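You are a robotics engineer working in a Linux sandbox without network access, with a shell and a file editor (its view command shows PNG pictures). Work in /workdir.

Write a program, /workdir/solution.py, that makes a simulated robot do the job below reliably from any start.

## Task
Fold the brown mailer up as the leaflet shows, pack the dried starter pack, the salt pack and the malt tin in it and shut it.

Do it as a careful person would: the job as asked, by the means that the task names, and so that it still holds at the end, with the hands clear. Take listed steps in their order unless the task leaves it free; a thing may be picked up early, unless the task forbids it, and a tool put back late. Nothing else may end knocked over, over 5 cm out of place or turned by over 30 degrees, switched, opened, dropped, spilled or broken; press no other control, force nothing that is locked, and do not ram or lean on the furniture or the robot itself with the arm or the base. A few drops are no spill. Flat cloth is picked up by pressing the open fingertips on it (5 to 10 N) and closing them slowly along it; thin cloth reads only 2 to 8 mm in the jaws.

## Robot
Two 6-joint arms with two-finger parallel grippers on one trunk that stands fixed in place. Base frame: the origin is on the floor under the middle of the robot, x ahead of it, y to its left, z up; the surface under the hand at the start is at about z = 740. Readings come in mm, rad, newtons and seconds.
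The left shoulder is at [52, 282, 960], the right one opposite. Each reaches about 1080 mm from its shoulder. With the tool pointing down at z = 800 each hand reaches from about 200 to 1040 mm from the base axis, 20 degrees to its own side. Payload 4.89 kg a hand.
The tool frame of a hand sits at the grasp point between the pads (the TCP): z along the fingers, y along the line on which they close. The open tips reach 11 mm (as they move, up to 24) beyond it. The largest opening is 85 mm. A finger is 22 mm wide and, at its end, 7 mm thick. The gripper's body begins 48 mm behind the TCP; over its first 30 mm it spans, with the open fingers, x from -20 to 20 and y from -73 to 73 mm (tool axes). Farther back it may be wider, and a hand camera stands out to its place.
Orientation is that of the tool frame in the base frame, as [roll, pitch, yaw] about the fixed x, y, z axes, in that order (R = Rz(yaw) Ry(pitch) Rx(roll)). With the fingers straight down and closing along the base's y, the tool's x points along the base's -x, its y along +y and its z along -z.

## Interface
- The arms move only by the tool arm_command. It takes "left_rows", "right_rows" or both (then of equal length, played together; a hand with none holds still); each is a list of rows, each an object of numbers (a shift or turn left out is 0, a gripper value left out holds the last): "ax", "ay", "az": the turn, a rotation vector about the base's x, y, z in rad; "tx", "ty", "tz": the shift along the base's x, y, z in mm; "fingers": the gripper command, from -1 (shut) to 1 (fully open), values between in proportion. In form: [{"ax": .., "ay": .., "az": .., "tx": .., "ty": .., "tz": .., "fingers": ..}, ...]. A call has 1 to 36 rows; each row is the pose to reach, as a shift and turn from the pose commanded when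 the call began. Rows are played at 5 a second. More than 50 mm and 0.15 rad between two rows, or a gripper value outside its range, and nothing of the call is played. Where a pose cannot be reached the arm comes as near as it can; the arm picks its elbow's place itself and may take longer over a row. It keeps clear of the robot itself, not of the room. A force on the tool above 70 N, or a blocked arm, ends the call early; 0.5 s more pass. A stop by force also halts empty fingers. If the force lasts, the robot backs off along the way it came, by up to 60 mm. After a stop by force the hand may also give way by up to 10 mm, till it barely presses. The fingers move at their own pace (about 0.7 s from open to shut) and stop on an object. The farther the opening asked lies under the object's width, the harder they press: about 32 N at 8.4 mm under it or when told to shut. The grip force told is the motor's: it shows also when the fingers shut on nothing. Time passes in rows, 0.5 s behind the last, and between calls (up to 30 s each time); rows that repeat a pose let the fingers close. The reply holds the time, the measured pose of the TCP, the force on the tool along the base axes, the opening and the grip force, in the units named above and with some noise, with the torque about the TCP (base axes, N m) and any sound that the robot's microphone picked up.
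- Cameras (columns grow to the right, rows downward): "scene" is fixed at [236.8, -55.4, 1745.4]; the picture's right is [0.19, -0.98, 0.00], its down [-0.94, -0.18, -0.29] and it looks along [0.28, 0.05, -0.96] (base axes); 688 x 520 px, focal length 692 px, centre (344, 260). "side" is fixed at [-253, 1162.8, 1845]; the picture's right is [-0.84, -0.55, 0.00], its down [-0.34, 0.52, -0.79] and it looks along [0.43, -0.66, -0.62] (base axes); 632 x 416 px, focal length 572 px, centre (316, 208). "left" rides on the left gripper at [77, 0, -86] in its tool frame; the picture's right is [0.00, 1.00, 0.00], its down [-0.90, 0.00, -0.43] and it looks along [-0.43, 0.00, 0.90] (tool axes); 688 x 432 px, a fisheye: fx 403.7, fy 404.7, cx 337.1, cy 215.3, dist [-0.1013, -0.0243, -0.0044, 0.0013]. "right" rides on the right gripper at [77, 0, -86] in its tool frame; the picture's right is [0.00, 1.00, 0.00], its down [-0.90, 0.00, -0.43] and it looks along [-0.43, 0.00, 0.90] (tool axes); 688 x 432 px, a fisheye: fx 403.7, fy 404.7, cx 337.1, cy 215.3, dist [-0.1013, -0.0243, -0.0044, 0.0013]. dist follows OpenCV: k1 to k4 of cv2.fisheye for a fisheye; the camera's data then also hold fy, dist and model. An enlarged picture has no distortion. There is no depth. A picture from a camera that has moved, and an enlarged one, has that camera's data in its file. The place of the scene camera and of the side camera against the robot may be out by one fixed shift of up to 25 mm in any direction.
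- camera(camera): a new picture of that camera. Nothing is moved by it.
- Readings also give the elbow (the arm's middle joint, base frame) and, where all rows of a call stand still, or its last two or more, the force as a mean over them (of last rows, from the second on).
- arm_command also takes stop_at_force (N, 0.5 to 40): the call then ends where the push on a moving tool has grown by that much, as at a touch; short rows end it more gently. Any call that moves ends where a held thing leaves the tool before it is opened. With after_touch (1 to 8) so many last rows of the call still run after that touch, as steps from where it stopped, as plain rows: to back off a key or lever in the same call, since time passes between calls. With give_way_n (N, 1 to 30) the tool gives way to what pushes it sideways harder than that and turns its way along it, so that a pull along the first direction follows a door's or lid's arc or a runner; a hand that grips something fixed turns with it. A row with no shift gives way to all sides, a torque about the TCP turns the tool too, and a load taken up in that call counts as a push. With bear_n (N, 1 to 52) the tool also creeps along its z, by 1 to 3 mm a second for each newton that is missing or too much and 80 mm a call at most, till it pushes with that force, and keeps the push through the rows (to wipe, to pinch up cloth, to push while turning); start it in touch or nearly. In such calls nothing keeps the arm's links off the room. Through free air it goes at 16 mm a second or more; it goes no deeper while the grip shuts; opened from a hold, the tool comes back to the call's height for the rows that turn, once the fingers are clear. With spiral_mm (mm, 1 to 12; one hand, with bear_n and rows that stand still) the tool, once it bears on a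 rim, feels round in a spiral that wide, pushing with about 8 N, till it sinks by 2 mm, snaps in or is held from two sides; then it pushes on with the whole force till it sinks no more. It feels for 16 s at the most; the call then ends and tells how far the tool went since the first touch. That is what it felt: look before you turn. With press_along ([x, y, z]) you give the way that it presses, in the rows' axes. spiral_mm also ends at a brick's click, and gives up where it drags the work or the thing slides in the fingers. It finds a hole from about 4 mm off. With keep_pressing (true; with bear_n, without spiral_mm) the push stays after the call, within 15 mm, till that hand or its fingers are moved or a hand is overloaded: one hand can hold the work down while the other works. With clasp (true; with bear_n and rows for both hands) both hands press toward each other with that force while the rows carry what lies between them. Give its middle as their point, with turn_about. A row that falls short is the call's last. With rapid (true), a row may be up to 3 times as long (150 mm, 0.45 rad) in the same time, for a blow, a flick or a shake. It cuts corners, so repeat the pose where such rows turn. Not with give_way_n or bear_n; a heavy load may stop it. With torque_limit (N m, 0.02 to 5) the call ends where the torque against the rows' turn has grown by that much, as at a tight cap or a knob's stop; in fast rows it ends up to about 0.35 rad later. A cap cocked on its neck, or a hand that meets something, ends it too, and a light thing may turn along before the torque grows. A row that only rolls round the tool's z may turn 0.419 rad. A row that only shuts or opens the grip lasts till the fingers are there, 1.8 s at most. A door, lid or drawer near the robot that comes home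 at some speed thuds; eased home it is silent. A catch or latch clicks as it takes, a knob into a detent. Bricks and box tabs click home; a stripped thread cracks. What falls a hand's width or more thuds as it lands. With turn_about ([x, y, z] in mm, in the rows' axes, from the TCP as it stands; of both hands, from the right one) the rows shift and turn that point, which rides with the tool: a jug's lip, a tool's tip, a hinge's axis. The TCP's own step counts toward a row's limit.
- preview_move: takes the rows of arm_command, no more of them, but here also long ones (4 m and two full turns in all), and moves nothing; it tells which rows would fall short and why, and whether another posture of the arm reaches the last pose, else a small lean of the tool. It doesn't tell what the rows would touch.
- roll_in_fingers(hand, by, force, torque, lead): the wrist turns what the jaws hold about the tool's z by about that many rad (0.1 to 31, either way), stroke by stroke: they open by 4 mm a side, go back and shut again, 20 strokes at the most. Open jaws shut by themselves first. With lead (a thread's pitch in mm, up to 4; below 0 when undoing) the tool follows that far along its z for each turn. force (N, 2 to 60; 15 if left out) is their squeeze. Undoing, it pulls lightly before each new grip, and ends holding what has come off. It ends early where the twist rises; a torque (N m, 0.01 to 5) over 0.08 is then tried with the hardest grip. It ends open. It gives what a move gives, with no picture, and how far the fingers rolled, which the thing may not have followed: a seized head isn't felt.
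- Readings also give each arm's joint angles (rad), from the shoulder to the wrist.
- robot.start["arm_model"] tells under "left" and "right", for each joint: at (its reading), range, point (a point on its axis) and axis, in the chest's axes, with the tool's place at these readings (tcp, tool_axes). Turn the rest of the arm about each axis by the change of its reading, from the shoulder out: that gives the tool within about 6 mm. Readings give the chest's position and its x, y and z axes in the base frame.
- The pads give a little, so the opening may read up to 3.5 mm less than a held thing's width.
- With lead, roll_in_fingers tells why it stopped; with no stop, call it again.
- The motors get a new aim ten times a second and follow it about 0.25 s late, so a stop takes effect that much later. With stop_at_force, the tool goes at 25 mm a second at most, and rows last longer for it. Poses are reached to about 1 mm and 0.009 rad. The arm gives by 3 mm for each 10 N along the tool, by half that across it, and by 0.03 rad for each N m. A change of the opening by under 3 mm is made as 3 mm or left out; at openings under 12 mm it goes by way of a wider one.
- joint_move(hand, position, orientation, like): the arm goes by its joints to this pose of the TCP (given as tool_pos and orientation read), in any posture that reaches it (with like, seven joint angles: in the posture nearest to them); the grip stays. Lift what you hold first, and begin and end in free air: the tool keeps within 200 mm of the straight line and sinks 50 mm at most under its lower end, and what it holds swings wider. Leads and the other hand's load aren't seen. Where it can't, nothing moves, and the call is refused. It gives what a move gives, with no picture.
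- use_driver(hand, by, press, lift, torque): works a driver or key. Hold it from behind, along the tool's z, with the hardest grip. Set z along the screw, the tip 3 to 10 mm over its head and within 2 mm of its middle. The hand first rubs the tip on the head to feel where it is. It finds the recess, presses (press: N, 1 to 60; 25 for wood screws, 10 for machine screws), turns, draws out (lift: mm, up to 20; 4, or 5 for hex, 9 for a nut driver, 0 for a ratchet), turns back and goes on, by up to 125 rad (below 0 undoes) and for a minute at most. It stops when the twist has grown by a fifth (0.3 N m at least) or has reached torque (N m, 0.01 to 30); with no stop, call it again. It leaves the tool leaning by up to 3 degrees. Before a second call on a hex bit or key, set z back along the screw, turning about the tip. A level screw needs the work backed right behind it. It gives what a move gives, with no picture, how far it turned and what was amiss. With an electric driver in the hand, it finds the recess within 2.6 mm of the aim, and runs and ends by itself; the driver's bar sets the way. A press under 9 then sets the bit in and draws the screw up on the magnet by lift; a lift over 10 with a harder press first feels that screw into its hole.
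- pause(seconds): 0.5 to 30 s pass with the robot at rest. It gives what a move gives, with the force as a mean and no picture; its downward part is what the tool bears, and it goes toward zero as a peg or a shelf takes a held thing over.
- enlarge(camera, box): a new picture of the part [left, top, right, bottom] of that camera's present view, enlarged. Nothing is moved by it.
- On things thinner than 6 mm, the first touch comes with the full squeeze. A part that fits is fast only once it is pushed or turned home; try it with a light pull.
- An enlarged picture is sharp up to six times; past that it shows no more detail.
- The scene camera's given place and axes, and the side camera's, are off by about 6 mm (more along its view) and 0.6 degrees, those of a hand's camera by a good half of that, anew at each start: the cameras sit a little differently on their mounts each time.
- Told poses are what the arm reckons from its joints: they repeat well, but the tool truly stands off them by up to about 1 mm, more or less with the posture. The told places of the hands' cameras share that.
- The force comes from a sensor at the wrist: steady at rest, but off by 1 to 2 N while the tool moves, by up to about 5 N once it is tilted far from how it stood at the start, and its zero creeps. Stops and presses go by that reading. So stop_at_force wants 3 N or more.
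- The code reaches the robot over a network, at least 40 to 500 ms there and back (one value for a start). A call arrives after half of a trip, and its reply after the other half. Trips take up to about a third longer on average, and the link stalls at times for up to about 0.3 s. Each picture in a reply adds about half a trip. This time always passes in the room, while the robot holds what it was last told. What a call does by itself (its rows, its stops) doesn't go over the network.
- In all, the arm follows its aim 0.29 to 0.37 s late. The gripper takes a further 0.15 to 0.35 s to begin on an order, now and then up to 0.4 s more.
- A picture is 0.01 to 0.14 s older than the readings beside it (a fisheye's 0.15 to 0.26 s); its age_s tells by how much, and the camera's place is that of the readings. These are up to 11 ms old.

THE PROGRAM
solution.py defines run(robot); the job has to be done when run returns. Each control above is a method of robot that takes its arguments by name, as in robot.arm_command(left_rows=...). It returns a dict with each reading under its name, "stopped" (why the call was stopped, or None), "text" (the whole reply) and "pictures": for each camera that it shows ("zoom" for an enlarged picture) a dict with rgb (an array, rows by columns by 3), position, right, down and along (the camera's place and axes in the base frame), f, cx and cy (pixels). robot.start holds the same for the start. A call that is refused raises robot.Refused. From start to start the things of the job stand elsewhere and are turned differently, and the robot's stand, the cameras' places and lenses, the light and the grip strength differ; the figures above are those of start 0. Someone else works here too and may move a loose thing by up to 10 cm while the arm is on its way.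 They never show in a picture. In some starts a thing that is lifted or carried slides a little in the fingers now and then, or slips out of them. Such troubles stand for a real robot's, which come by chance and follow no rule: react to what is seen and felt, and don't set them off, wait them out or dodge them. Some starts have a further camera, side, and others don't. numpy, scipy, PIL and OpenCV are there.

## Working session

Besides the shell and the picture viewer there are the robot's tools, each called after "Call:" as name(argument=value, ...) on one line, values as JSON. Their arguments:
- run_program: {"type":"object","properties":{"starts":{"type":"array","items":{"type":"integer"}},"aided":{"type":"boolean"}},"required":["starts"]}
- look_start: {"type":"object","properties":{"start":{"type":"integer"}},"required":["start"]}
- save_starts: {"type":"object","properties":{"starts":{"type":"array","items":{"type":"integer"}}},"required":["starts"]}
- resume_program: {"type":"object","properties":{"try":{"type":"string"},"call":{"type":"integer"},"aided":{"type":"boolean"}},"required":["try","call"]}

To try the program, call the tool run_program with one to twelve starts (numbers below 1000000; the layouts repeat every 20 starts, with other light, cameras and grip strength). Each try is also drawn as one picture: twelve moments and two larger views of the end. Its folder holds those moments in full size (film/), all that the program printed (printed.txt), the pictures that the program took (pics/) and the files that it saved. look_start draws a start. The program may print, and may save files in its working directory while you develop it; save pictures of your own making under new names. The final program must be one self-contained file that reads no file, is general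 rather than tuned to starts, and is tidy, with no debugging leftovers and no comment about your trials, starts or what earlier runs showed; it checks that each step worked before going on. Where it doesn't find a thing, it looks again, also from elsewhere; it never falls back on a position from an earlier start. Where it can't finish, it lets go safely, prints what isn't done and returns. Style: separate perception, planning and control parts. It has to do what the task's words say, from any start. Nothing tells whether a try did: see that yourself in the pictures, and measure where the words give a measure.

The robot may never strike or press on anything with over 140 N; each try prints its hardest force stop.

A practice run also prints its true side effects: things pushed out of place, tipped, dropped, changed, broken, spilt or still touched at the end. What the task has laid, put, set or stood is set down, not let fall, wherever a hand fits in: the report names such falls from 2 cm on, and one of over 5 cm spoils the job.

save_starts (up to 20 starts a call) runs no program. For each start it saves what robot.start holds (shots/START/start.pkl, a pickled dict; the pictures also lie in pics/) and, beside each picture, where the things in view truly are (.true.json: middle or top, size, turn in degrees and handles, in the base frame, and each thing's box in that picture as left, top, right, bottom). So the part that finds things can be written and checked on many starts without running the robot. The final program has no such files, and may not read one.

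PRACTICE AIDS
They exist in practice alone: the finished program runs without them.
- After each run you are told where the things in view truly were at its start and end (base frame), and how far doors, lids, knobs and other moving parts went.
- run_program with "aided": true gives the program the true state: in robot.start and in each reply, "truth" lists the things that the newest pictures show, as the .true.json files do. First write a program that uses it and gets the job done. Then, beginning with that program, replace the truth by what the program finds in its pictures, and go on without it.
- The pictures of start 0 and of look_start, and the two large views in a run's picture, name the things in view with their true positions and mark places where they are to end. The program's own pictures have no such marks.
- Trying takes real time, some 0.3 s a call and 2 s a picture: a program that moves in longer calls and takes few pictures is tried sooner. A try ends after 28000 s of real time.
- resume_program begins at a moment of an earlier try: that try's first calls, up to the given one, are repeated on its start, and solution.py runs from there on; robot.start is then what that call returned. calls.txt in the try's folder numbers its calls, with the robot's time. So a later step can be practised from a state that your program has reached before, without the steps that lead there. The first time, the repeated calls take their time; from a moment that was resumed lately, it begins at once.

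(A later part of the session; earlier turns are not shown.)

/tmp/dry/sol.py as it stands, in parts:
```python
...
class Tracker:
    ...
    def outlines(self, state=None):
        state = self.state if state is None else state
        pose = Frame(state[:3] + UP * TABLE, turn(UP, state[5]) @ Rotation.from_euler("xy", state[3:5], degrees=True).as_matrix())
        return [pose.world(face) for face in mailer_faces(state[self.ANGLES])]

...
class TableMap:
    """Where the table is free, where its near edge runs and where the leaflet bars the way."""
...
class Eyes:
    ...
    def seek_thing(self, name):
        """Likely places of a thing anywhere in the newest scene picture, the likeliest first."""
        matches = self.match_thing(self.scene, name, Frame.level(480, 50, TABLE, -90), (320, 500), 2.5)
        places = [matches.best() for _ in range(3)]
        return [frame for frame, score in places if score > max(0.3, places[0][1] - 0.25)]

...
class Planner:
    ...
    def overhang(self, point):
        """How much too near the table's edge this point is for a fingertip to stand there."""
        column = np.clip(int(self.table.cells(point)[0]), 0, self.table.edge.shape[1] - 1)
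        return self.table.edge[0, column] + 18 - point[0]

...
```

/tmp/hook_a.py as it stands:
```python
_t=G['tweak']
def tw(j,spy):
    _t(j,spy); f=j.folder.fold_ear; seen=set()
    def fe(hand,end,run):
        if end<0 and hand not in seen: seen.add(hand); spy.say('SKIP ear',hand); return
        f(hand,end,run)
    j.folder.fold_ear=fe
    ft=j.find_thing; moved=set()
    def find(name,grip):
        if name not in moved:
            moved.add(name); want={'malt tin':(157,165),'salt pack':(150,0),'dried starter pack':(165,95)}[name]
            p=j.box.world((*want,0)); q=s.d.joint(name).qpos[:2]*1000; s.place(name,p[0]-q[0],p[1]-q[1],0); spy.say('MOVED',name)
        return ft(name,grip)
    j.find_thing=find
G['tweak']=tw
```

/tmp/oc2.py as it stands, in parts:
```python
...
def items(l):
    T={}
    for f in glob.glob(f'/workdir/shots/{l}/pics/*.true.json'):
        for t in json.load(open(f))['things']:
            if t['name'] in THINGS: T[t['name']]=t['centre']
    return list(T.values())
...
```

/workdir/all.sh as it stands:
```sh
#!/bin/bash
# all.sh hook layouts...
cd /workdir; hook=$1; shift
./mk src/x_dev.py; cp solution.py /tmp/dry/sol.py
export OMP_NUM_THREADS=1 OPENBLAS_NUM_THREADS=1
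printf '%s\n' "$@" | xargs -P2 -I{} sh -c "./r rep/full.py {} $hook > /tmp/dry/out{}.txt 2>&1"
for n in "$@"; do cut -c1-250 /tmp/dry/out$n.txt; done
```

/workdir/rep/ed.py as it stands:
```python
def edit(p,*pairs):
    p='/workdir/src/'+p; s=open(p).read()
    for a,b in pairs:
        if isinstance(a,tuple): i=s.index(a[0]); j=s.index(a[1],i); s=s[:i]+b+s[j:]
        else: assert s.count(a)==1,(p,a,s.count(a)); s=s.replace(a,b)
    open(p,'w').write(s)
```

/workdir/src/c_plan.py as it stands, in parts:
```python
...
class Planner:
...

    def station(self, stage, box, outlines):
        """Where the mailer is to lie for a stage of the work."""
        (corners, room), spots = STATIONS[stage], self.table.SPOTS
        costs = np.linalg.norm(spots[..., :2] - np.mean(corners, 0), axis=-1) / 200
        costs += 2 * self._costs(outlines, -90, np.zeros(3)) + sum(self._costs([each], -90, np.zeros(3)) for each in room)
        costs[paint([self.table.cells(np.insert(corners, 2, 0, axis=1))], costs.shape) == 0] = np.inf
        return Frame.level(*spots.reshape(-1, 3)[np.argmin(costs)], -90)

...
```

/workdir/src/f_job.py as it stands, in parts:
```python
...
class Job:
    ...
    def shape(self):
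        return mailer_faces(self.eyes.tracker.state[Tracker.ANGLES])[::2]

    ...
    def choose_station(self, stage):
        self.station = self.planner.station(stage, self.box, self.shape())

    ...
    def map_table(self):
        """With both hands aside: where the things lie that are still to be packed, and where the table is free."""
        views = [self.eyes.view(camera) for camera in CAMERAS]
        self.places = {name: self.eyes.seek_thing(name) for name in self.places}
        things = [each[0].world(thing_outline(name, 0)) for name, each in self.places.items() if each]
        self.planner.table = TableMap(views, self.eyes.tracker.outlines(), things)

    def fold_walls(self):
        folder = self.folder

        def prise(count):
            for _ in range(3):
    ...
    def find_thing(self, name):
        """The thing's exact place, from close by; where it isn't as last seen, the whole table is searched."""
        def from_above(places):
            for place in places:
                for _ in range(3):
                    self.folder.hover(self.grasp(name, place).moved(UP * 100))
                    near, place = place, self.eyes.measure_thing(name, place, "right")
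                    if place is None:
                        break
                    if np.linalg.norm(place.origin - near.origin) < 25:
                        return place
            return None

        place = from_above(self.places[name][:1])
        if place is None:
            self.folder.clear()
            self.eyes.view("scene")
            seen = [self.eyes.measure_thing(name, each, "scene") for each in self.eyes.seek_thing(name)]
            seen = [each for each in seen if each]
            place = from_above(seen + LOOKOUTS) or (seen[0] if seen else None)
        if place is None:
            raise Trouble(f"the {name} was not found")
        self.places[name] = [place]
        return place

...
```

```bash
cd /workdir; cat lg; for n in 147 154 150 148; do echo "=== $n"; sed -n '/ thing /,/station lid/p' runs/052_start$n/log.txt | grep -v ' look ' | sed -e 's/array//g; s/  */ /g; s/ sc .*//' | cut -c1-170 | head -48; done
```

```text
#!/bin/bash
# lg run start [grep pattern]
grep -v "> hardest press" runs/$1_start$2/log.txt | sed -E 's/sc [0-9.,-]*$//; s/\| hardest press[^|]*//; s/; the commanded pose.*one//' | cut -c1-190 | grep -E "${3:-.}"
=== 147
 262 t548 thing drie 539 -165 -88 err [ 2. -2.] 0
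 267 t559 pick err(0.9 0.4 -0.2) w44.6 
 277 t576 shove err(1.0 0.3 -0.1) 
 277 t576 FAKED 45.0 
 284 t587 inside drie False [('malt', ([399., 3., 8.]), 0), ('drie', ([122., -29., 8.]), 0), ('salt', ([ 411., -134., 8.]), 0)]
 287 t587 map edge 189 back 648 {'malt': ['445 -112 -90'], 'drie': ['418 165 -90'], 'salt': ['310 -122 -115']}
 292 t600 hold_down right err(1.0 0.3 -0.2) R[ 1.3 -0.5 9.2] w0.0 
 295 t606 draw_away err(1.0 0.3 -0.2) 
 299 t612 map edge 188 back 648 {'malt': ['445 -112 -90'], 'drie': ['412 50 -90'], 'salt': ['310 -122 -115']}
 302 t620 thing drie 418 46 -93 err [ 2.5 -2.5] 0
 307 t630 pick err(1.0 0.3 -0.2) w44.6 
 316 t642 put err(0.9 0.2 -0.2) 
 319 t649 shove err(2.0 0.1 -0.1) 
 324 t654 inside drie True [('malt', ([400.1, 3.1, 8. ]), 0), ('drie', ([-47.9, -3.2, 11. ]), 0), ('salt', ([ 412.2, -133.9, 8. ]), 0)]
 327 t660 thing salt 308 -124 -112 err [-1.5 -1. ] 0
 332 t670 pick err(1.1 0.4 -0.3) w39.9 
 341 t686 shove err(1.0 0.4 -0.2) 
 341 t686 FAKED 40.0 
 347 t694 inside salt False [('malt', ([400., 3., 8.]), 0), ('drie', ([-48., -3., 11.]), 0), ('salt', ([129., -30., 8.]), 0)]
 350 t694 map edge 188 back 648 {'malt': ['445 -112 -90'], 'salt': ['415 160 -95']}
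 354 t706 hold_down right err(1.0 0.4 -0.2) R[ 1.3 -0.9 9.4] w0.0 
 357 t713 draw_away err(1.0 0.4 -0.2) 
 361 t718 map edge 188 back 648 {'malt': ['445 -112 -90'], 'salt': ['412 42 -90']}
 364 t726 thing salt 412 42 -95 err [-1.5 -2.5] -1
 369 t737 > stopped in row 2 (right hand): the held thing left the tool; the commanded pose is now the measured one 
 370 t738 pick err(1.0 0.4 -0.2) w34.0 
 373 t740 !! put the thing slipped out of the fingers err(0.8 0.2 -0.2) 
 379 t749 inside salt False [('malt', ([400., 3., 8.]), 0), ('drie', ([-48., -3., 11.]), 0), ('salt', ([247., -30., 8.]), 0)]
 382 t749 map edge 188 back 648 {'malt': ['445 -112 -90'], 'salt': ['412 40 -95']}
 385 t758 thing salt 412 40 -97 err [-1.5 -2. ] -1
 390 t768 !! pick the thing was not where the fingers closed err(0.9 0.3 -0.2) 
 396 t777 inside salt False [('malt', ([400., 3., 8.]), 0), ('drie', ([-48., -3., 11.]), 0), ('salt', ([264., -80., 8.]), 0)]
 399 t777 map edge 188 back 648 {'malt': ['445 -112 -90'], 'salt': ['362 22 -90']}
 402 t786 thing salt 362 24 -95 err [-1.5 -1.5] 0
 407 t796 pick err(1.0 0.3 -0.2) w39.9 
 410 t799 > stopped in row 2 (right hand): the held thing left the tool; the commanded pose is now the measured one 
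 411 t800 !! put the thing slipped out of the fingers err(1.0 0.3 -0.2) 
 417 t808 inside salt False [('malt', ([400., 3., 8.]), 0), ('drie', ([-48., -3., 11.]), 0), ('salt', ([271., -42., 8.]), 0)]
 420 t808 map edge 188 back 648 {'malt': ['445 -112 -90'], 'salt': ['400 18 -90']}
 423 t817 thing salt 400 16 -93 err [-1. -2.] 0
 428 t827 pick err(1.1 0.2 -0.2) w39.9 
 436 t838 put err(1.1 0.2 -0.2) 
 439 t846 shove err(1.1 0.2 -0.2) 
 444 t850 inside salt True [('malt', ([400.1, 3.1, 8. ]), 0), ('drie', ([-47.9, -3.2, 11. ]), 0), ('salt', ([53.1, -2.1, 11. ]), 0)]
 447 t856 thing malt 445 -112 -90 err [-1. -1.5] 39
 452 t866 pick err(1.3 0.4 -0.3) w45.5 
 461 t883 shove err(1.2 0.2 -0.2) 
 461 t883 FAKED 46.0 
=== 154
 216 t537 > stopped in row 2 (right hand): the held thing left the tool; the commanded pose is now the measured one 
 222 t553 > heard: click 
 223 t556 seat right err(-0.3 -0.9 0.1) rwt=82 riw=99 L[-1.4 0.3 1.5] w3.2 R[ 2.5 -0.2 2.3] w9.7 
 231 t577 roll left err(-0.4 -0.4 -0.0) lwt=99 low=90 liw=54 lbe=90 L[ 2.5 -0.9 2.9] w52.4 R[ 0.2 -1.8 6.8] w9.7 
 235 t588 > heard: click 
 236 t590 seat left err(-0.2 0.2 -0.0) lwt=95 liw=86 L[ 4.3 -1.1 2.9] w9.7 R[-2. -1.1 3.8] w9.7 
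 248 t613 hold_down left err(-0.2 -0.4 -0.0) L[ 1.2 -4.8 20.6] w0.0 
 258 t630 hold_down right err(-0.7 -0.6 -0.1) rwt=94 riw=85 R[ 1.8 -1.5 17.9] w0.0 
 266 t642 thing drie 353 -181 -98 err [3. 0.] 0
 271 t653 pick err(-0.8 -0.8 -0.0) w44.8 
 275 t659 > stopped in row 2 (right hand): the held thing left the tool; the commanded pose is now the measured one 
 276 t660 !! put the thing slipped out of the fingers err(-0.7 -0.5 0.2) 
 283 t672 inside drie False [('malt', ([422.7, 252.4, 8. ]), 0), ('drie', ([219.3, -15.2, 8. ]), 0), ('salt', ([545.3, -69.5, 8. ]), 0)]
 286 t672 map edge 284 back 776 {'malt': ['682 -150 -90'], 'drie': ['420 60 -95'], 'salt': ['360 -265 -30']}
 289 t684 thing drie 425 59 -90 err [4. 0.] 0
 294 t697 !! pick the thing was not where the fingers closed err(-0.7 -0.6 0.1) 
 300 t707 inside drie False [('malt', ([422.7, 252.4, 8. ]), 0), ('drie', ([237.4, 39.1, 8. ]), 0), ('salt', ([545.3, -69.5, 8. ]), 0)]
 303 t707 map edge 284 back 768 {'malt': ['682 -150 -90'], 'drie': ['478 40 -90'], 'salt': ['360 -265 -30']}
 306 t719 thing drie 478 40 -90 err [3. 0.] 1
 311 t730 pick err(-0.8 -0.6 0.1) w44.5 
 314 t733 > stopped in row 2 (right hand): the held thing left the tool; the commanded pose is now the measured one 
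 315 t734 !! put the thing slipped out of the fingers err(-0.8 -0.6 0.1) 
 321 t743 inside drie False [('malt', ([422.7, 252.4, 8. ]), 0), ('drie', ([268.7, 17.7, 8. ]), 0), ('salt', ([545.3, -69.5, 8. ]), 0)]
 324 t743 map edge 284 back 768 {'malt': ['682 -150 -90'], 'drie': ['452 8 -90'], 'salt': ['360 -265 -30']}
 327 t756 thing drie 456 8 -90 err [ 3.5 -1. ] 0
 332 t767 pick err(-0.8 -0.6 0.1) w44.5 
 340 t780 put err(-0.7 -0.6 0.0) 
 343 t788 shove err(-0.2 -0.6 0.0) 
 348 t794 inside drie True [('malt', ([423.7, 252.1, 8. ]), 0), ('drie', ([-50.2, -6.6, 11. ]), 0), ('salt', ([545.9, -70. , 8. ]), 0)]
 351 t800 thing salt 360 -266 -28 err [-1. -0.5] 1
 356 t811 pick err(-0.1 -0.8 0.1) w40.1 
 365 t832 shove err(-0.5 -0.5 0.1) 
 365 t832 FAKED 40.0 
 371 t842 inside salt False [('malt', ([423.7, 252.4, 8. ]), 0), ('drie', ([-49.9, -6.9, 11. ]), 0), ('salt', ([131. , 0.3, 8. ]), 0)]
 374 t842 map edge 284 back 776 {'malt': ['682 -150 -90'], 'salt': ['438 148 -95']}
 379 t859 hold_down right err(-0.6 -0.5 0.1) R[ 1.4 -2.5 9.7] w0.0 
 382 t865 draw_away err(-0.6 -0.5 0.1) 
 386 t871 map edge 284 back 776 {'malt': ['682 -150 -90'], 'salt': ['438 35 -95']}
 389 t881 thing salt 438 36 -97 err [0.5 0.5] 0
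 394 t893 pick err(-0.6 -0.5 0.1) w40.1 
 403 t908 put err(-0.5 -0.6 0.1) 
 406 t916 shove err(-1.0 -0.6 0.1) 
 411 t922 inside salt True [('malt', ([423.2, 252.1, 8. ]), 0), ('drie', ([-50.7, -6.6, 11. ]), 0), ('salt', ([52.3, -2.9, 11. ]), 0)]
 414 t929 thing malt 684 -149 -90 err [-1. 0.] 5
 419 t940 pick err(-0.9 -0.8 0.2) w45.6 
 428 t959 shove err(-0.8 -0.6 0.1) 
 428 t959 FAKED 46.0 
 434 t968 inside malt False [('malt', ([131.1, -4.7, 8. ]), 0), ('drie', ([-50.9, -6.9, 11. ]), 0), ('salt', ([52.1, -3.1, 11. ]), 0)]
=== 150
 74 t170 > stopped in row 11 (right hand): the held thing left the tool; the commanded pose is now the measured one 
 77 t195 fold_front_wall err(-0.5 0.8 0.3) rfe=-8 lfe=-8 R[-0.4 -0.4 3.2] w2.9 
 79 t195 hold_front right err(0.9 0.1 -0.0) R[-0.4 -0.4 3.2] w2.9 
 83 t206 scoop left err(1.1 0.2 -0.0) tilt6 fw=94 R[ 0.7 -0.3 6.2] w3.2 
 90 t217 hold_down right err(0.8 0.1 0.7) fw=86 bw=8 lid=6 R[ 8.5 -4.9 25.7] w0.0 
 97 t231 hold_down right err(-0.9 2.0 0.9) lid=1 bw=37 R[ 2.3 -3.4 22.7] w76.0 
 104 t269 fold_back_wall err(-0.9 2.1 0.8) 
 107 t269 station sides 432 278 -90 
 116 t285 hold_front right err(1.2 0.5 -0.2) bw=78 R[ 0. -1. 6.] w2.9 
 120 t293 carry right err(0.9 -0.1 0.0) R[ 1.3 -3. 6.3] w3.2 
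 128 t313 fold_ear left err(0.5 0.2 0.1) bw=72 lbe=87 R[ 0.5 -1.1 5.1] w2.9 
 135 t331 fold_ear left err(0.6 0.6 -0.2) lfe=91 R[ 0.5 -1.2 6.1] w2.9 
 151 t356 hold_front left err(0.8 -0.0 -0.1) L[-0.2 -1.8 4.3] w2.9 
 158 t374 fold_ear right err(0.5 0.4 -0.3) rbe=84 L[-0.1 -2.2 4.3] w2.9 
 165 t392 fold_ear right err(0.6 0.5 -0.3) rfe=90 L[ 0. -1.5 2.8] w2.9 
 174 t406 scoop right err(0.9 0.6 -0.1) riw=9 rwt=10 row=15 L[-0.8 -2. 2.6] w2.9 
 177 t417 raise_side right err(0.8 0.5 -0.3) riw=1 L[ 0.7 -1.3 2.3] w2.9 
 192 t439 hold_front right err(0.4 -0.1 0.5) R[ 2.3 -1. 6.8] w2.9 
 198 t450 scoop left err(-0.1 0.2 -0.2) liw=6 lwt=7 low=13 R[ 1.3 -1.5 6.3] w2.9 
 201 t460 raise_side left err(-0.2 -0.4 -0.1) liw=1 R[-0.4 -1. 5. ] w2.9 
 215 t481 hold_back left err(1.1 0.1 -0.1) bw=88 L[1.5 0.3 4.9] w2.9 
 220 t495 roll right err(0.6 1.3 0.2) rwt=99 row=90 riw=53 rbe=90 L[ 1.1 -0.3 5. ] w3.2 R[-2.5 0.9 0.9] w52.4 
 227 t514 > heard: click 
 228 t516 seat right err(1.0 0.3 -0.4) riw=97 rwt=83 L[-0.6 0.2 3.8] w2.9 R[ 0.4 -0.4 2.7] w9.6 
 236 t536 roll left err(0.9 0.7 0.6) lwt=99 low=90 liw=51 lbe=90 L[ 1.9 -0.5 1.8] w52.4 R[-2.2 1.1 2. ] w9.6 
 238 t540 > stopped in row 1 (left hand): the held thing left the tool; the commanded pose is now the measured one 
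 244 t556 > heard: click 
 245 t558 seat left err(1.1 0.9 0.3) liw=96 lwt=84 L[-2.2 -1.7 5.2] w9.6 R[2.5 1.5 0.3] w9.6 
 257 t580 hold_down left err(0.8 -0.0 0.1) lwt=95 liw=84 L[ 1.3 -3.4 17.4] w0.0 
 267 t594 hold_down right err(0.9 -0.1 0.1) rwt=94 riw=85 R[ 2. -2.2 18.2] w0.0 
 275 t606 thing drie 500 -207 -172 err [-2. -2.] 0
 280 t618 !! pick the thing was not where the fingers closed err(0.6 -0.2 0.2) 
 287 t630 inside drie False [('malt', ([ 408.3, -129.9, 8. ]), 0), ('drie', ([489.6, 144.6, 8. ]), 0), ('salt', ([ 492.9, -105.4, 8. ]), 0)]
 290 t630 map edge 188 back 512 {'malt': ['300 -125 -90'], 'drie': ['572 -212 -165'], 'salt': ['320 -210 -155']}
 293 t639 thing drie 571 -214 -165 err [ 0. -3.5] 1
 298 t649 pick err(0.4 -0.1 0.4) w44.5 
 306 t664 put err(0.8 0.0 0.2) 
 309 t671 shove err(0.8 0.0 0.2) 
 314 t676 inside drie True [('malt', ([ 407.9, -131.9, 8. ]), 0), ('drie', ([-48.7, -5.4, 11. ]), 0), ('salt', ([ 492.6, -107.9, 8. ]), 0)]
 317 t683 thing salt 319 -211 -157 err [-2. -1.] -1
 322 t694 pick err(0.5 -0.4 0.3) w40.0 
 330 t708 put err(0.7 -0.1 0.2) 
 333 t716 shove err(0.7 -0.1 0.2) 
 338 t720 inside salt True [('malt', ([ 407.9, -131.9, 8. ]), 0), ('drie', ([-48.7, -5.4, 11. ]), 0), ('salt', ([52.3, -2.2, 11. ]), 0)]
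 341 t727 thing malt 297 -126 -90 err [-1. -1.5] -75
 346 t738 pick err(0.6 -0.3 0.3) w45.6 
 355 t755 shove err(0.8 -0.1 0.2) 
 355 t755 FAKED 46.0 
=== 148
 267 t537 thing drie 430 -210 -168 err [-2. -0.5] 0
 272 t546 pick err(-0.2 0.4 -0.4) w44.4 
 282 t563 shove err(-0.4 0.7 -0.2) 
 282 t563 FAKED 45.0 
 289 t574 inside drie False [('malt', ([424., 110., 8.]), 0), ('drie', ([122., -14., 8.]), 0), ('salt', ([478., 203., 8.]), 0)]
 292 t574 map edge 332 back 824 {'malt': ['585 -120 -90'], 'drie': ['250 385 -90', '462 182 -95', '250 438 -90'], 'salt': ['678 -175 -85']}
 295 t574 inside drie False [('malt', ([424., 110., 8.]), 0), ('drie', ([122., -14., 8.]), 0), ('salt', ([478., 203., 8.]), 0)]
 298 t574 map edge 324 back 824 {'malt': ['585 -120 -90'], 'drie': ['462 182 -95', '250 402 -90', '258 345 -10'], 'salt': ['678 -175 -85']}
 302 t586 hold_down right err(-0.3 0.6 -0.2) R[ 2.3 -0.2 7.8] w0.0 
 305 t592 draw_away err(-0.3 0.6 -0.2) 
 309 t597 map edge 324 back 824 {'malt': ['585 -120 -90'], 'drie': ['460 70 -105', '250 385 -90', '250 425 -90'], 'salt': ['678 -175 -85']}
 312 t605 thing drie 460 66 -95 err [-1.5 -1. ] -1
 317 t614 pick err(-0.3 0.6 -0.2) w44.4 
 326 t626 put err(-0.3 0.7 -0.1) 
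 329 t633 shove err(-0.3 0.7 -0.1) 
 334 t637 inside drie True [('malt', ([423.5, 110.9, 8. ]), 0), ('drie', ([-49.3, 0. , 11. ]), 0), ('salt', ([477.4, 204. , 8. ]), 0)]
 337 t642 thing salt 678 -175 -83 err [-0.5 -1. ] 1
 342 t651 pick err(-0.0 0.5 -0.4) w40.0 
 351 t666 shove err(-0.3 0.6 -0.2) 
 351 t666 FAKED 40.0 
 357 t674 inside salt False [('malt', ([424., 110., 8.]), 0), ('drie', ([-49., 0., 11.]), 0), ('salt', ([145., -27., 8.]), 0)]
 360 t674 map edge 324 back 824 {'malt': ['585 -120 -90'], 'salt': ['448 158 -95']}
 364 t684 hold_down right err(-0.4 0.6 -0.2) R[ 1.8 -1.8 8.6] w0.0 
 367 t689 draw_away err(-0.4 0.6 -0.2) 
 371 t695 map edge 332 back 824 {'malt': ['585 -120 -90'], 'salt': ['448 60 -95']}
 374 t702 thing salt 446 60 -95 err [-1.5 -1. ] 0
 379 t711 pick err(-0.4 0.6 -0.2) w40.0 
 388 t722 put err(-0.3 0.4 -0.2) 
 391 t729 shove err(-0.3 0.4 -0.2) 
 396 t734 inside salt True [('malt', ([423.5, 110.9, 8. ]), 0), ('drie', ([-49.3, 0. , 11. ]), 0), ('salt', ([52.7, 0.2, 11. ]), 0)]
 399 t739 thing malt 585 -120 -90 err [0. 0.] 85
 404 t748 pick err(-0.2 0.5 -0.3) w45.6 
 412 t758 put err(-0.2 0.6 -0.2) 
 417 t763 inside malt True [('malt', ([ 3.7, -0.9, 11. ]), 0), ('drie', ([-49.3, 0. , 11. ]), 0), ('salt', ([52.7, 0.2, 11. ]), 0)]
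 421 t769 map edge 332 back 824 {} 
 421 t769 station lid 456 222 -90 
```

```bash
cd /workdir && grep "map edge" runs/052_start148/log.txt | cut -c1-260; sed -n '/^class TableMap/,/^class Eyes/p' src/b_vision.py; grep -h "map edge" runs/05[02]_start*/log.txt | grep -E "'[0-9 -]+', '[0-9 -]+'\]" | sed 's/ sc.*//' | cut -c1-200 | head -20; grep -h "inside malt True" runs/052_*/log.txt | sed -e 's/array//g; s/  */ /g; s/ sc .*//' | cut -c25-160
```

```text
  21 t 46 map edge 332 back 832 {'malt': ['585 -120 -90'], 'drie': ['432 -212 -170', '250 395 -90', '250 438 -90'], 'salt': ['678 -175 -85']} sc 0.80,0.36,0.31,0.70,0.55,0.48,0.89,0.31,0.29
  55 t108 map edge 332 back 832 {'malt': ['585 -120 -90'], 'drie': ['432 -212 -170', '250 410 -85', '250 450 -90'], 'salt': ['678 -175 -85']} sc 0.81,0.36,0.31,0.71,0.57,0.51,0.89,0.32,0.29
 292 t574 map edge 332 back 824 {'malt': ['585 -120 -90'], 'drie': ['250 385 -90', '462 182 -95', '250 438 -90'], 'salt': ['678 -175 -85']} sc 0.80,0.35,0.31,0.58,0.57,0.52,0.89,0.32,0.29
 298 t574 map edge 324 back 824 {'malt': ['585 -120 -90'], 'drie': ['462 182 -95', '250 402 -90', '258 345 -10'], 'salt': ['678 -175 -85']} sc 0.80,0.36,0.31,0.59,0.53,0.46,0.89,0.32,0.28
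 309 t597 map edge 324 back 824 {'malt': ['585 -120 -90'], 'drie': ['460 70 -105', '250 385 -90', '250 425 -90'], 'salt': ['678 -175 -85']} sc 0.79,0.36,0.31,0.58,0.57,0.50,0.89,0.32,0.28
 360 t674 map edge 324 back 824 {'malt': ['585 -120 -90'], 'salt': ['448 158 -95']} sc 0.80,0.36,0.31,0.86,0.33,0.27
 371 t695 map edge 332 back 824 {'malt': ['585 -120 -90'], 'salt': ['448 60 -95']} sc 0.80,0.35,0.31,0.88,0.33,0.28
 421 t769 map edge 332 back 824 {} 
class TableMap:
    """Where the table is free, where its near edge runs and where the leaflet bars the way."""

    CELL = 8.0
    SPOTS = plane_grid((520, 150), (440, 650), CELL, TABLE)

    def __init__(self, views, mailer, things):
        x, y = self.SPOTS[..., 0], self.SPOTS[..., 1]
        seen = lambda mask: np.max([sample(mask(view), view.project(self.SPOTS)) for view in views], 0) > 0.5
        cover = lambda outlines: paint([self.cells(each) for each in outlines], x.shape) > 0
        own = ndimage.binary_dilation(cover(mailer), iterations=2)
        self.edge = self._near_edge(seen(lambda view: view.table * (view.light > -0.35)) | own)
        free = ndimage.median_filter(seen(lambda view: view.table) | own | (x < self.edge + 12), 3)
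        free &= ~cover(things) & (x > ROBOT_FRONT)
        self.clearance = self.CELL * (ndimage.distance_transform_edt(free) - ndimage.distance_transform_edt(~free)).astype(np.float32)
        broad = ndimage.binary_opening(ndimage.binary_closing(~free, iterations=3), np.ones((5, 15)))
        self.back = x[broad & (np.abs(y - 200) < 170) & (x > self.edge + 250)].min(initial=x.max())

    def cells(self, points):
        """The (column, row) of these points in the map."""
        return (np.asarray(points) - self.SPOTS[0, 0])[..., 1::-1] / self.CELL

    def _near_edge(self, table):
        """For each cell, the x of the straight line at which the table begins."""
        x, y = self.SPOTS[..., 0], self.SPOTS[..., 1]
        lines = [first + slope * y for first in np.arange(120, 480, 4) for slope in np.arange(-0.04, 0.05, 0.02)]
        return max(lines, key=lambda line: np.sum(table * ((np.abs(x - line - 20) < 20) * 1.0 - (np.abs(x - line + 20) < 20))))


class Eyes:
  21 t 45 map edge 284 back 768 {'malt': ['510 -172 -90'], 'drie': ['478 -82 -50', '200 230 -25', '192 -235 -145'], 'salt': ['432 38 -90']}
  53 t104 map edge 284 back 760 {'malt': ['510 -170 -90'], 'drie': ['478 -82 -50', '195 -222 -155', '182 -135 -180'], 'salt': ['432 38 -85']}
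  21 t 46 map edge 236 back 704 {'malt': ['595 -118 -90'], 'drie': ['330 -100 -90', '485 -98 -60'], 'salt': ['488 -98 -60']}
  21 t 52 map edge 236 back 704 {'malt': ['458 -140 -90'], 'drie': ['365 -18 -55', '178 382 -180', '178 422 -180'], 'salt': ['592 -30 -90']}
  51 t117 map edge 236 back 696 {'malt': ['458 -140 -90'], 'drie': ['365 -18 -50', '178 382 -180', '178 425 -180'], 'salt': ['590 -30 -90']}
  21 t 48 map edge 189 back 672 {'malt': ['505 -48 -90'], 'drie': ['275 -75 -90', '440 -135 -80'], 'salt': ['440 -135 -80']}
  51 t104 map edge 181 back 672 {'malt': ['505 -48 -90'], 'drie': ['275 -75 -90', '440 -135 -80', '778 252 -120'], 'salt': ['440 -135 -80']}
  21 t 51 map edge 181 back 664 {'malt': ['515 -58 -90'], 'drie': ['280 -65 -45', '270 32 -175'], 'salt': ['402 -48 -150']}
  51 t114 map edge 188 back 664 {'malt': ['515 -58 -90'], 'drie': ['280 -65 -45', '275 30 -175'], 'salt': ['402 -48 -150']}
 266 t556 map edge 188 back 664 {'malt': ['512 0 -90'], 'drie': ['280 -65 -45', '282 30 -130'], 'salt': ['402 -45 -150']}
  21 t 49 map edge 185 back 648 {'malt': ['502 -42 -90'], 'drie': ['250 -172 -110', '795 422 -50'], 'salt': ['330 -100 -90']}
  53 t114 map edge 189 back 648 {'malt': ['502 -42 -90'], 'drie': ['248 -172 -110', '792 420 -55'], 'salt': ['330 -100 -90']}
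 336 t705 map edge 189 back 656 {'drie': ['468 60 -90', '798 418 -50', '328 -98 -95'], 'salt': ['328 -100 -90']}
  21 t 46 map edge 332 back 832 {'malt': ['585 -120 -90'], 'drie': ['432 -212 -170', '250 395 -90', '250 438 -90'], 'salt': ['678 -175 -85']}
  55 t108 map edge 332 back 832 {'malt': ['585 -120 -90'], 'drie': ['432 -212 -170', '250 410 -85', '250 450 -90'], 'salt': ['678 -175 -85']}
 292 t574 map edge 332 back 824 {'malt': ['585 -120 -90'], 'drie': ['250 385 -90', '462 182 -95', '250 438 -90'], 'salt': ['678 -175 -85']}
 298 t574 map edge 324 back 824 {'malt': ['585 -120 -90'], 'drie': ['462 182 -95', '250 402 -90', '258 345 -10'], 'salt': ['678 -175 -85']}
 309 t597 map edge 324 back 824 {'malt': ['585 -120 -90'], 'drie': ['460 70 -105', '250 385 -90', '250 425 -90'], 'salt': ['678 -175 -85']}
  21 t 47 map edge 284 back 760 {'malt': ['382 -258 -90'], 'drie': ['512 -118 -100', '635 -128 -180'], 'salt': ['638 -128 -175']}
  54 t109 map edge 284 back 760 {'malt': ['382 -258 -90'], 'drie': ['512 -118 -100', '635 -128 -180', '392 -365 -60'], 'salt': ['635 -128 -175']}
ue [('malt', ([ 2.7, -1.2, 11. ]), 0), ('drie', ([-48.2, -4.9, 11. ]), 0), ('salt', ([49.7, 0.5, 11. ]), 0)]
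ue [('malt', ([ 5.1, -1.7, 11. ]), 0), ('drie', ([-45.9, -1.6, 11. ]), 0), ('salt', ([53.1, -0.8, 11. ]), 0)]
ue [('malt', ([ 3.1, -1.2, 11. ]), 0), ('drie', ([-47.9, -3.2, 11. ]), 0), ('salt', ([53.1, -2.1, 11. ]), 0)]
ue [('malt', ([ 3.7, -0.9, 11. ]), 0), ('drie', ([-49.3, 0. , 11. ]), 0), ('salt', ([52.7, 0.2, 11. ]), 0)]
ue [('malt', ([ 3.1, -0.7, 11. ]), 0), ('drie', ([-48.9, -3.9, 11. ]), 0), ('salt', ([52.1, -0.6, 11. ]), 0)]
ue [('malt', ([ 4.2, -0.8, 11. ]), 0), ('drie', ([-48.7, -5.4, 11. ]), 0), ('salt', ([52.3, -2.2, 11. ]), 0)]
ue [('malt', ([ 5.1, -0.8, 11. ]), 0), ('drie', ([-48., -2., 11.]), 0), ('salt', ([54.1, 0.4, 11. ]), 0)]
ue [('malt', ([ 3.7, -1.7, 11. ]), 0), ('drie', ([-48.3, -1. , 11. ]), 0), ('salt', ([52.7, -1.5, 11. ]), 0)]
ue [('malt', ([ 3.1, -1.8, 11. ]), 0), ('drie', ([-48.9, -3.8, 11. ]), 0), ('salt', ([53.1, -2.9, 11. ]), 0)]
rue [('malt', ([ 2.3, -2.7, 11. ]), 0), ('drie', ([-50.7, -6.6, 11. ]), 0), ('salt', ([52.3, -2.9, 11. ]), 0)]
ue [('malt', ([ 2.8, -3. , 11. ]), 0), ('drie', ([-49.2, -5. , 11. ]), 0), ('salt', ([51.8, -0. , 11. ]), 0)]
ue [('malt', ([ 2.2, -0.8, 11. ]), 0), ('drie', ([-50.8, -1.5, 11. ]), 0), ('salt', ([51.3, -1.2, 11. ]), 0)]
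```

```bash
cd /workdir && cat > /tmp/e6.py <<'EOF'
from ed import edit
edit('f_job.py',('''        self.planner.table = TableMap(views, self.eyes.tracker.outlines(), things)
''','''        self.planner.table = TableMap(views, self.eyes.tracker.outlines(), things)
        self.places = {name: self.on_table(each) for name, each in self.places.items()}

    def on_table(self, places):
        return [each for each in places if self.planner.overhang(each.origin) < 15]
'''),
('for each in self.eyes.seek_thing(name)]','for each in self.on_table(self.eyes.seek_thing(name))]'))
EOF
PYTHONPATH=rep python3 /tmp/e6.py; for d in runs/052_start*; do echo -n "${d##*start}: "; grep -o "hardest press[^|]*" $d/log.txt | tail -1 | cut -c1-120; grep -E "^ *[0-9]+ t *[0-9]+ !!" $d/log.txt | grep -v -E "pick|put" | cut -c1-150; grep -E "> stopped" $d/log.txt | grep -v "left the tool" | cut -c1-150; done; tail -3 runs/052_start147/printed.txt; ls runs/052_start147
```

```text
140: 146: 147: 148: 149: 150: 151: 152: 153: 154: 157: 295: packing the three things: the thing slipped out of the fingers
packing the three things: faked slip
The mailer is folded, packed and shut.
all.txt
calls.txt
film
film.png
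log.txt
map21.pkl
map287.pkl
map299.pkl
map350.pkl
map361.pkl
map382.pkl
map399.pkl
map420.pkl
map470.pkl
map481.pkl
map507.pkl
map51.pkl
pics
printed.txt
saved.pkl
solution.py
```

View /workdir/runs/052_start157/film.png

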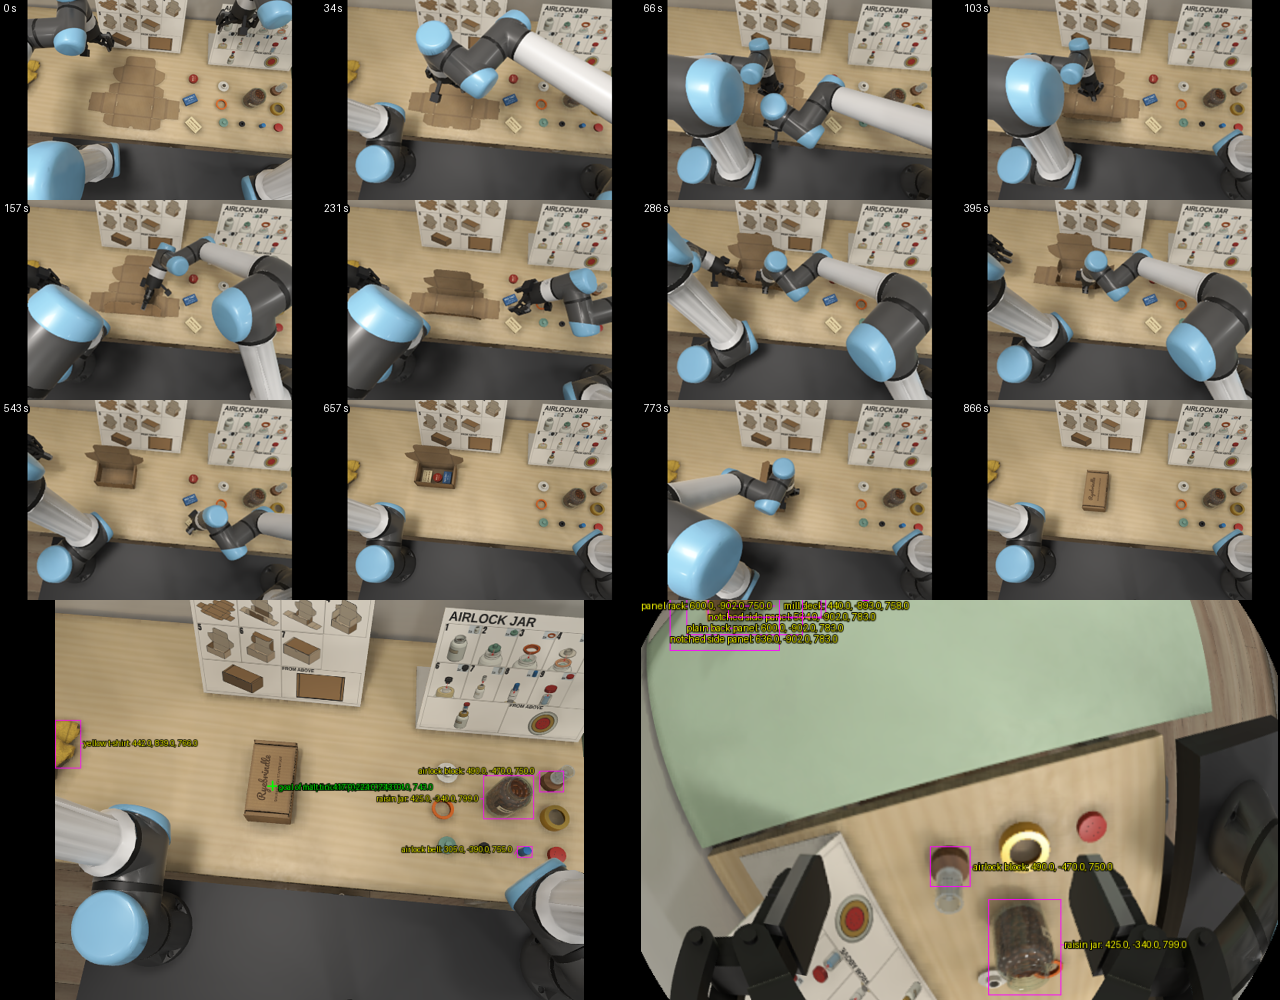

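```bash
cd /workdir && timeout 400 ./all.sh /tmp/hook_a.py 9 10; ./mk && wc -l solution.py && head -16 solution.py && python3 - <<'EOF'
import ast,re,collections
s=open('/workdir/solution.py').read(); t=ast.parse(s)
names=[n.name for n in ast.walk(t) if isinstance(n,(ast.FunctionDef,ast.ClassDef))]
for n in t.body:
    if isinstance(n,ast.Assign):
        names+= [x.id for tt in n.targets for x in ast.walk(tt) if isinstance(x,ast.Name)]
    if isinstance(n,(ast.Import,ast.ImportFrom)): names+=[a.asname or a.name for a in n.names]
print('unused',[n for n in set(names) if len(re.findall(r'\b'+n+r'\b',s))<2 and not n.startswith('__')])
for f in ast.walk(t):
    if isinstance(f,ast.FunctionDef):
        used={x.id for x in ast.walk(f) if isinstance(x,ast.Name) and isinstance(x.ctx,ast.Load)}
        st={x.id for x in ast.walk(f) if isinstance(x,ast.Name) and isinstance(x.ctx,ast.Store)}|{a.arg for a in f.args.args}
        u=st-used-{'_','self','cls','count'}
        if u: print(f.name,u)
print('longest',max(map(len,s.split('\n'))), 'open(' in s, 'truth' in s)
EOF
cat src/c_arms.py
```

```text
Traceback (most recent call last):
  File "solution.py", line 1902, in run
    try: _run(spy)
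         ~~~~^^^^^
  File "solution.py", line 1813, in run
    job.do()
    ~~~~~~^^
  File "solution.py", line 1476, in do
    self.steps[0][1]()
    ~~~~~~~~~~~~~~~~^^
  File "solution.py", line 1703, in pack_all
    self.pack(name, vec(u, -2, 0), push)
    ~~~~~~~~~^^^^^^^^^^^^^^^^^^^^^^^^^^^
  File "solution.py", line 1765, in pack
    self.attempt(stow, inside, tries=PACKING_TRIES)
    ~~~~~~~~~~~~^^^^^^^^^^^^^^^^^^^^^^^^^^^^^^^^^^^
  File "solution.py", line 1509, in attempt
    action(count)
    ~~~~~~^^^^^^^
  File "solution.py", line 1757, in stow
    folder.pick(self.grasp(name, self.find_thing(name)), width, (22, 22, 11)[count % 3])
                                 ~~~~~~~~~~~~~~~^^^^^^
TypeError: tw.<locals>.find() missing 1 required positional argument: 'grip'
folding in the ears: it did not come out as it should
folding in the ears: it did not come out as it should
9 sim 521 real 69 {'lid': 6, 'tuck flap': 0, 'left lid wing': 0, 'right lid wing': 0} [array([ 317., -102.,    7.]), array([332., 123.,   7.]), array([441., -12.,   7.])]
Traceback (most recent call last):
  File "solution.py", line 1902, in run
    try: _run(spy)
         ~~~~^^^^^
  File "solution.py", line 1813, in run
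    job.do()
    ~~~~~~^^
  File "solution.py", line 1476, in do
    self.steps[0][1]()
    ~~~~~~~~~~~~~~~~^^
  File "solution.py", line 1703, in pack_all
    self.pack(name, vec(u, -2, 0), push)
    ~~~~~~~~~^^^^^^^^^^^^^^^^^^^^^^^^^^^
  File "solution.py", line 1765, in pack
    self.attempt(stow, inside, tries=PACKING_TRIES)
    ~~~~~~~~~~~~^^^^^^^^^^^^^^^^^^^^^^^^^^^^^^^^^^^
  File "solution.py", line 1509, in attempt
    action(count)
    ~~~~~~^^^^^^^
  File "solution.py", line 1757, in stow
    folder.pick(self.grasp(name, self.find_thing(name)), width, (22, 22, 11)[count % 3])
                                 ~~~~~~~~~~~~~~~^^^^^^
TypeError: tw.<locals>.find() missing 1 required positional argument: 'grip'
folding in the ears: it did not come out as it should
folding in the ears: it did not come out as it should
10 sim 522 real 70 {'lid': 6, 'tuck flap': 0, 'left lid wing': 0, 'right lid wing': 0} [array([507.,  56.,   7.]), array([ 513., -125.,    7.]), array([ 428., -148.,    7.])]
1820 solution.py
import re
from contextlib import suppress
from itertools import product

import cv2
import numpy as np
from scipy import ndimage, sparse
from scipy.sparse.csgraph import dijkstra
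from scipy.spatial.transform import Rotation

# ======================================================================================
# Geometry: small helpers, the gripper and the mailer (mm and degrees throughout)
# ======================================================================================

U, V, UP = np.eye(3)
SIDE = {"left": -1, "right": 1}
unused ['run']
capsules {'axes'}
station {'box'}
longest 140 False False

# ======================================================================================
# Planning: what the arms can reach, where the mailer is to lie and how it gets there
# ======================================================================================

HAND_CAPSULES = [((0, 0, 18), (0, 0, -10), 13), ((0, -14, -25), (0, 14, -25), 19), ((0, -46, -65), (0, 46, -65), 22),
                 ((0, 0, -105), (0, 0, -150), 41), ((-38, 0, -95), (-38, 0, -112), 22), ((40, 0, -122), (81, 0, -101), 12),
                 ((81, 0, -101), (82, 0, -103), 23)]
OPEN_FINGERS = ((0, -45, -33), (0, 45, -33), 21)
MAST = (vec((-100, 0, 800)), vec((-50, 0, 1750)), vec(70))
OWN_GAP, ARM_GAP = 22.0, 45.0
KNUCKLES = np.array(list(product((-20, 20), (-73, 73), [-48])), float)


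def meets_deck(pose):
    """Whether the gripper comes too near the deck on which the arms stand."""
    x, _, z = pose.world(KNUCKLES).T
    return np.any((x < ROBOT_FRONT) & (z < TABLE + 135))


def gaps(first, second):
    """The clearance between each capsule (end, end, radius) of one set and each of another."""
    (a, b, r), (c, d, s) = first, second
    points = a[:, None] + (b - a)[:, None] * np.linspace(0, 1, 12)[:, None]
    offsets, along = points[:, :, None] - c, d - c
    part = np.clip(np.sum(offsets * along, -1) / np.sum(along * along, -1), 0, 1)
    return np.linalg.norm(offsets - part[..., None] * along, axis=-1).min(1) - r[:, None] - s


class Arm:
    """The kinematics of one arm, from the robot's own description of it."""

    JOINTS = [0, 1, 3, 4, 5, 6]

    def __init__(self, start, hand):
        model = {key: np.array(value, float) for key, value in start["arm_model"][hand].items()}
        chest = Frame(start["chest position"], np.transpose(start["chest axes"]))
        self.rest, self.limits = model["at"][self.JOINTS], model["range"][self.JOINTS]
        self.points = chest.world(model["point"][self.JOINTS])
        self.axes = np.array([unit(chest.axes @ axis) for axis in model["axis"][self.JOINTS]])
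        self.tool = chest * Frame(model["tcp"], Rotation.from_matrix(model["tool_axes"].T).as_matrix())

    def forward(self, joints):
        """The tool's pose, and a point and the direction of each joint's axis."""
        spins = Rotation.from_rotvec(self.axes * (joints - self.rest)[:, None]).as_matrix()
        link, points, axes = Frame(np.zeros(3), np.eye(3)), [], []
        for point, axis, spin in zip(self.points, self.axes, spins):
            points.append(link.world(point))
            axes.append(link.axes @ axis)
            link = link * Frame(point - spin @ point, spin)
        return link * self.tool, np.array(points), np.array(axes)

    def _refine(self, pose, joints):
        for _ in range(25):
            tool, points, axes = self.forward(joints)
            miss = np.r_[pose.origin - tool.origin, 300 * Rotation.from_matrix(pose.axes @ tool.axes.T).as_rotvec()]
            if np.linalg.norm(miss) < 0.5:
                return joints
            rates = np.c_[np.cross(axes, tool.origin - points), 300 * axes].T
            change = np.linalg.solve(rates.T @ rates + 60 * np.eye(6), rates.T @ miss)
            joints = joints + change * min(1, 0.4 / np.abs(change).max())
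        return None

    def solve(self, pose, near=None):
        """Joint angles for the pose, going on from `near` or else in the resting posture; None if out of reach."""
        if near is None:
            upright = Rotation.align_vectors([self.tool.axes[:, 2]], [pose.axes[:, 2]])[0].as_matrix()
            joints = self._refine(Frame(pose.origin, upright.T @ self.tool.axes), self.rest)
            joints = None if joints is None else self._refine(pose, joints)
            if joints is not None:
                joints[5] = wrap(joints[5], 2 * np.pi)
        else:
            joints = self._refine(pose, near)
        if joints is None or np.any(np.abs(joints - self.limits.mean(1)) > np.ptp(self.limits, axis=1) / 2 - 0.05):
            return None
        return joints

    def follow(self, poses, joints=None, other_arm=None):
        """Joint angles along a path, for as far as the arm can keep to it."""
        result = []
        for pose in poses:
            joints = self.solve(pose, joints)
            if joints is None or meets_deck(pose):
                break
            capsules = self.capsules(joints)
            if self.own_gap(capsules) < OWN_GAP or other_arm and gaps(capsules, other_arm).min() < ARM_GAP:
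                break
            result.append(joints)
        return result

    def transit(self, joints, first, last):
        """Poses on the way to `last`: round the arm's own foot, and rolling whichever way round the wrist allows."""
        parts = np.arange(13) / 12
        points = first.origin + (last.origin - first.origin) * parts[:, None]
        outward = (points - self.points[0]) * (1, 1, 0)
        spans = np.linalg.norm(outward, axis=1)
        for roll, bulge in product((0, 360, -360), (0, 90)):
            wanted = np.interp(parts, (0, 1), spans[[0, -1]]) + bulge * sin(180 * parts)
            detour = np.maximum(np.minimum(wanted, 430) - spans, 0)
            path = [Frame(point, blend(first.axes, last.axes, part) @ turn(UP, roll * part))
                    for point, part in zip(points + outward * (detour / spans)[:, None], parts)][1:]
            if len(self.follow(path, joints)) == len(path):
                return path if roll or detour.max() > 10 else [last]
        return [last]

    def capsules(self, joints, *further):
        tool, (base, shoulder, elbow, wrist, roll, flange), axes = self.forward(joints)
        side, along = unit(shoulder - base), tool.axes[:, 2]
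        upper = elbow + side * ((shoulder - elbow) @ side)
        parts = [(base - UP * 120, base + UP * 20, 62), (base, shoulder + side * 15, 60), (shoulder, upper, 55),
                 (upper + side * 15, elbow, 58), (elbow, wrist, 42), (wrist - side * 10, roll, 42),
                 (roll + (roll - flange) * 0.15, flange, 42), (flange - along * 115, flange - along * 5, 40)]
        parts += [(tool.world(a), tool.world(b), r) for a, b, r in (*HAND_CAPSULES, *further)]
        return tuple(np.array(each, float) for each in zip(*parts))

    def own_gap(self, capsules):
        """How near the wrist and hand come to the arm's own foot and upper arm, and the elbow to the camera's mast."""
        return min(gaps([each[:3] for each in capsules], [each[6:] for each in capsules]).min(), gaps(capsules, MAST).min())
```

```bash
cd /workdir && cat > /tmp/e7.py <<'EOF'
from ed import edit
edit('c_arms.py',('flange), axes = self.forward','flange), _ = self.forward'))
edit('c_plan.py',('def station(self, stage, box, outlines):','def station(self, stage, outlines):'))
edit('f_job.py',('self.planner.station(stage, self.box, self.shape())','self.planner.station(stage, self.shape())'))
edit('a_geometry.py',('import re\n','''"""Folds a flat mailer blank into a box, packs three things in it and shuts its lid."""

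import re
'''))
EOF
PYTHONPATH=rep python3 /tmp/e7.py; sed -i 's/name,grip/name/g' /tmp/hook_a.py; cat /tmp/hook_a.py | cut -c1-200; timeout 500 ./all.sh /tmp/hook_a.py 9 10
```

```text
_t=G['tweak']
def tw(j,spy):
    _t(j,spy); f=j.folder.fold_ear; seen=set()
    def fe(hand,end,run):
        if end<0 and hand not in seen: seen.add(hand); spy.say('SKIP ear',hand); return
        f(hand,end,run)
    j.folder.fold_ear=fe
    ft=j.find_thing; moved=set()
    def find(name):
        if name not in moved:
            moved.add(name); want={'malt tin':(157,165),'salt pack':(150,0),'dried starter pack':(165,95)}[name]
            p=j.box.world((*want,0)); q=s.d.joint(name).qpos[:2]*1000; s.place(name,p[0]-q[0],p[1]-q[1],0); spy.say('MOVED',name)
        return ft(name)
    j.find_thing=find
G['tweak']=tw
folding in the ears: it did not come out as it should
folding in the ears: it did not come out as it should
packing the three things: the salt pack is out of reach
The mailer is folded, packed and shut.
9 sim 867 real 117 {} [array([-48.,   3.,  10.]), array([53., -1., 10.]), array([ 4.,  0., 10.])]
folding in the ears: it did not come out as it should
folding in the ears: it did not come out as it should
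packing the three things: the salt pack is out of reach
The mailer is folded, packed and shut.
10 sim 868 real 115 {} [array([-47.,   3.,  10.]), array([53., -1., 10.]), array([ 4.,  0., 10.])]
```

```bash
cd /workdir && ./mk && python3 -c "import ast;ast.parse(open('solution.py').read())" && ! grep -n "Spy\|tweak\|pickle" solution.py && cp solution.py runs/sol_053.py && rm -rf src_053 && cp -r src src_053; tail -14 solution.py
```

```text
        self.fold(close, ("lid", 91, 85), ("flap", 88, 65))


def run(robot):
    job = Job(robot)
    try:
        job.do()
        print("The mailer is folded, packed and shut.")
    except (Trouble, robot.Refused) as trouble:
        print(f"Stopped: {trouble}. Not done: {'; '.join(name for name, _ in job.steps) or 'clearing the hands'}.")
        try:
            job.folder.clear()
        except (Trouble, robot.Refused) as trouble:
            print(f"The hands could not be taken clear: {trouble}.")
```

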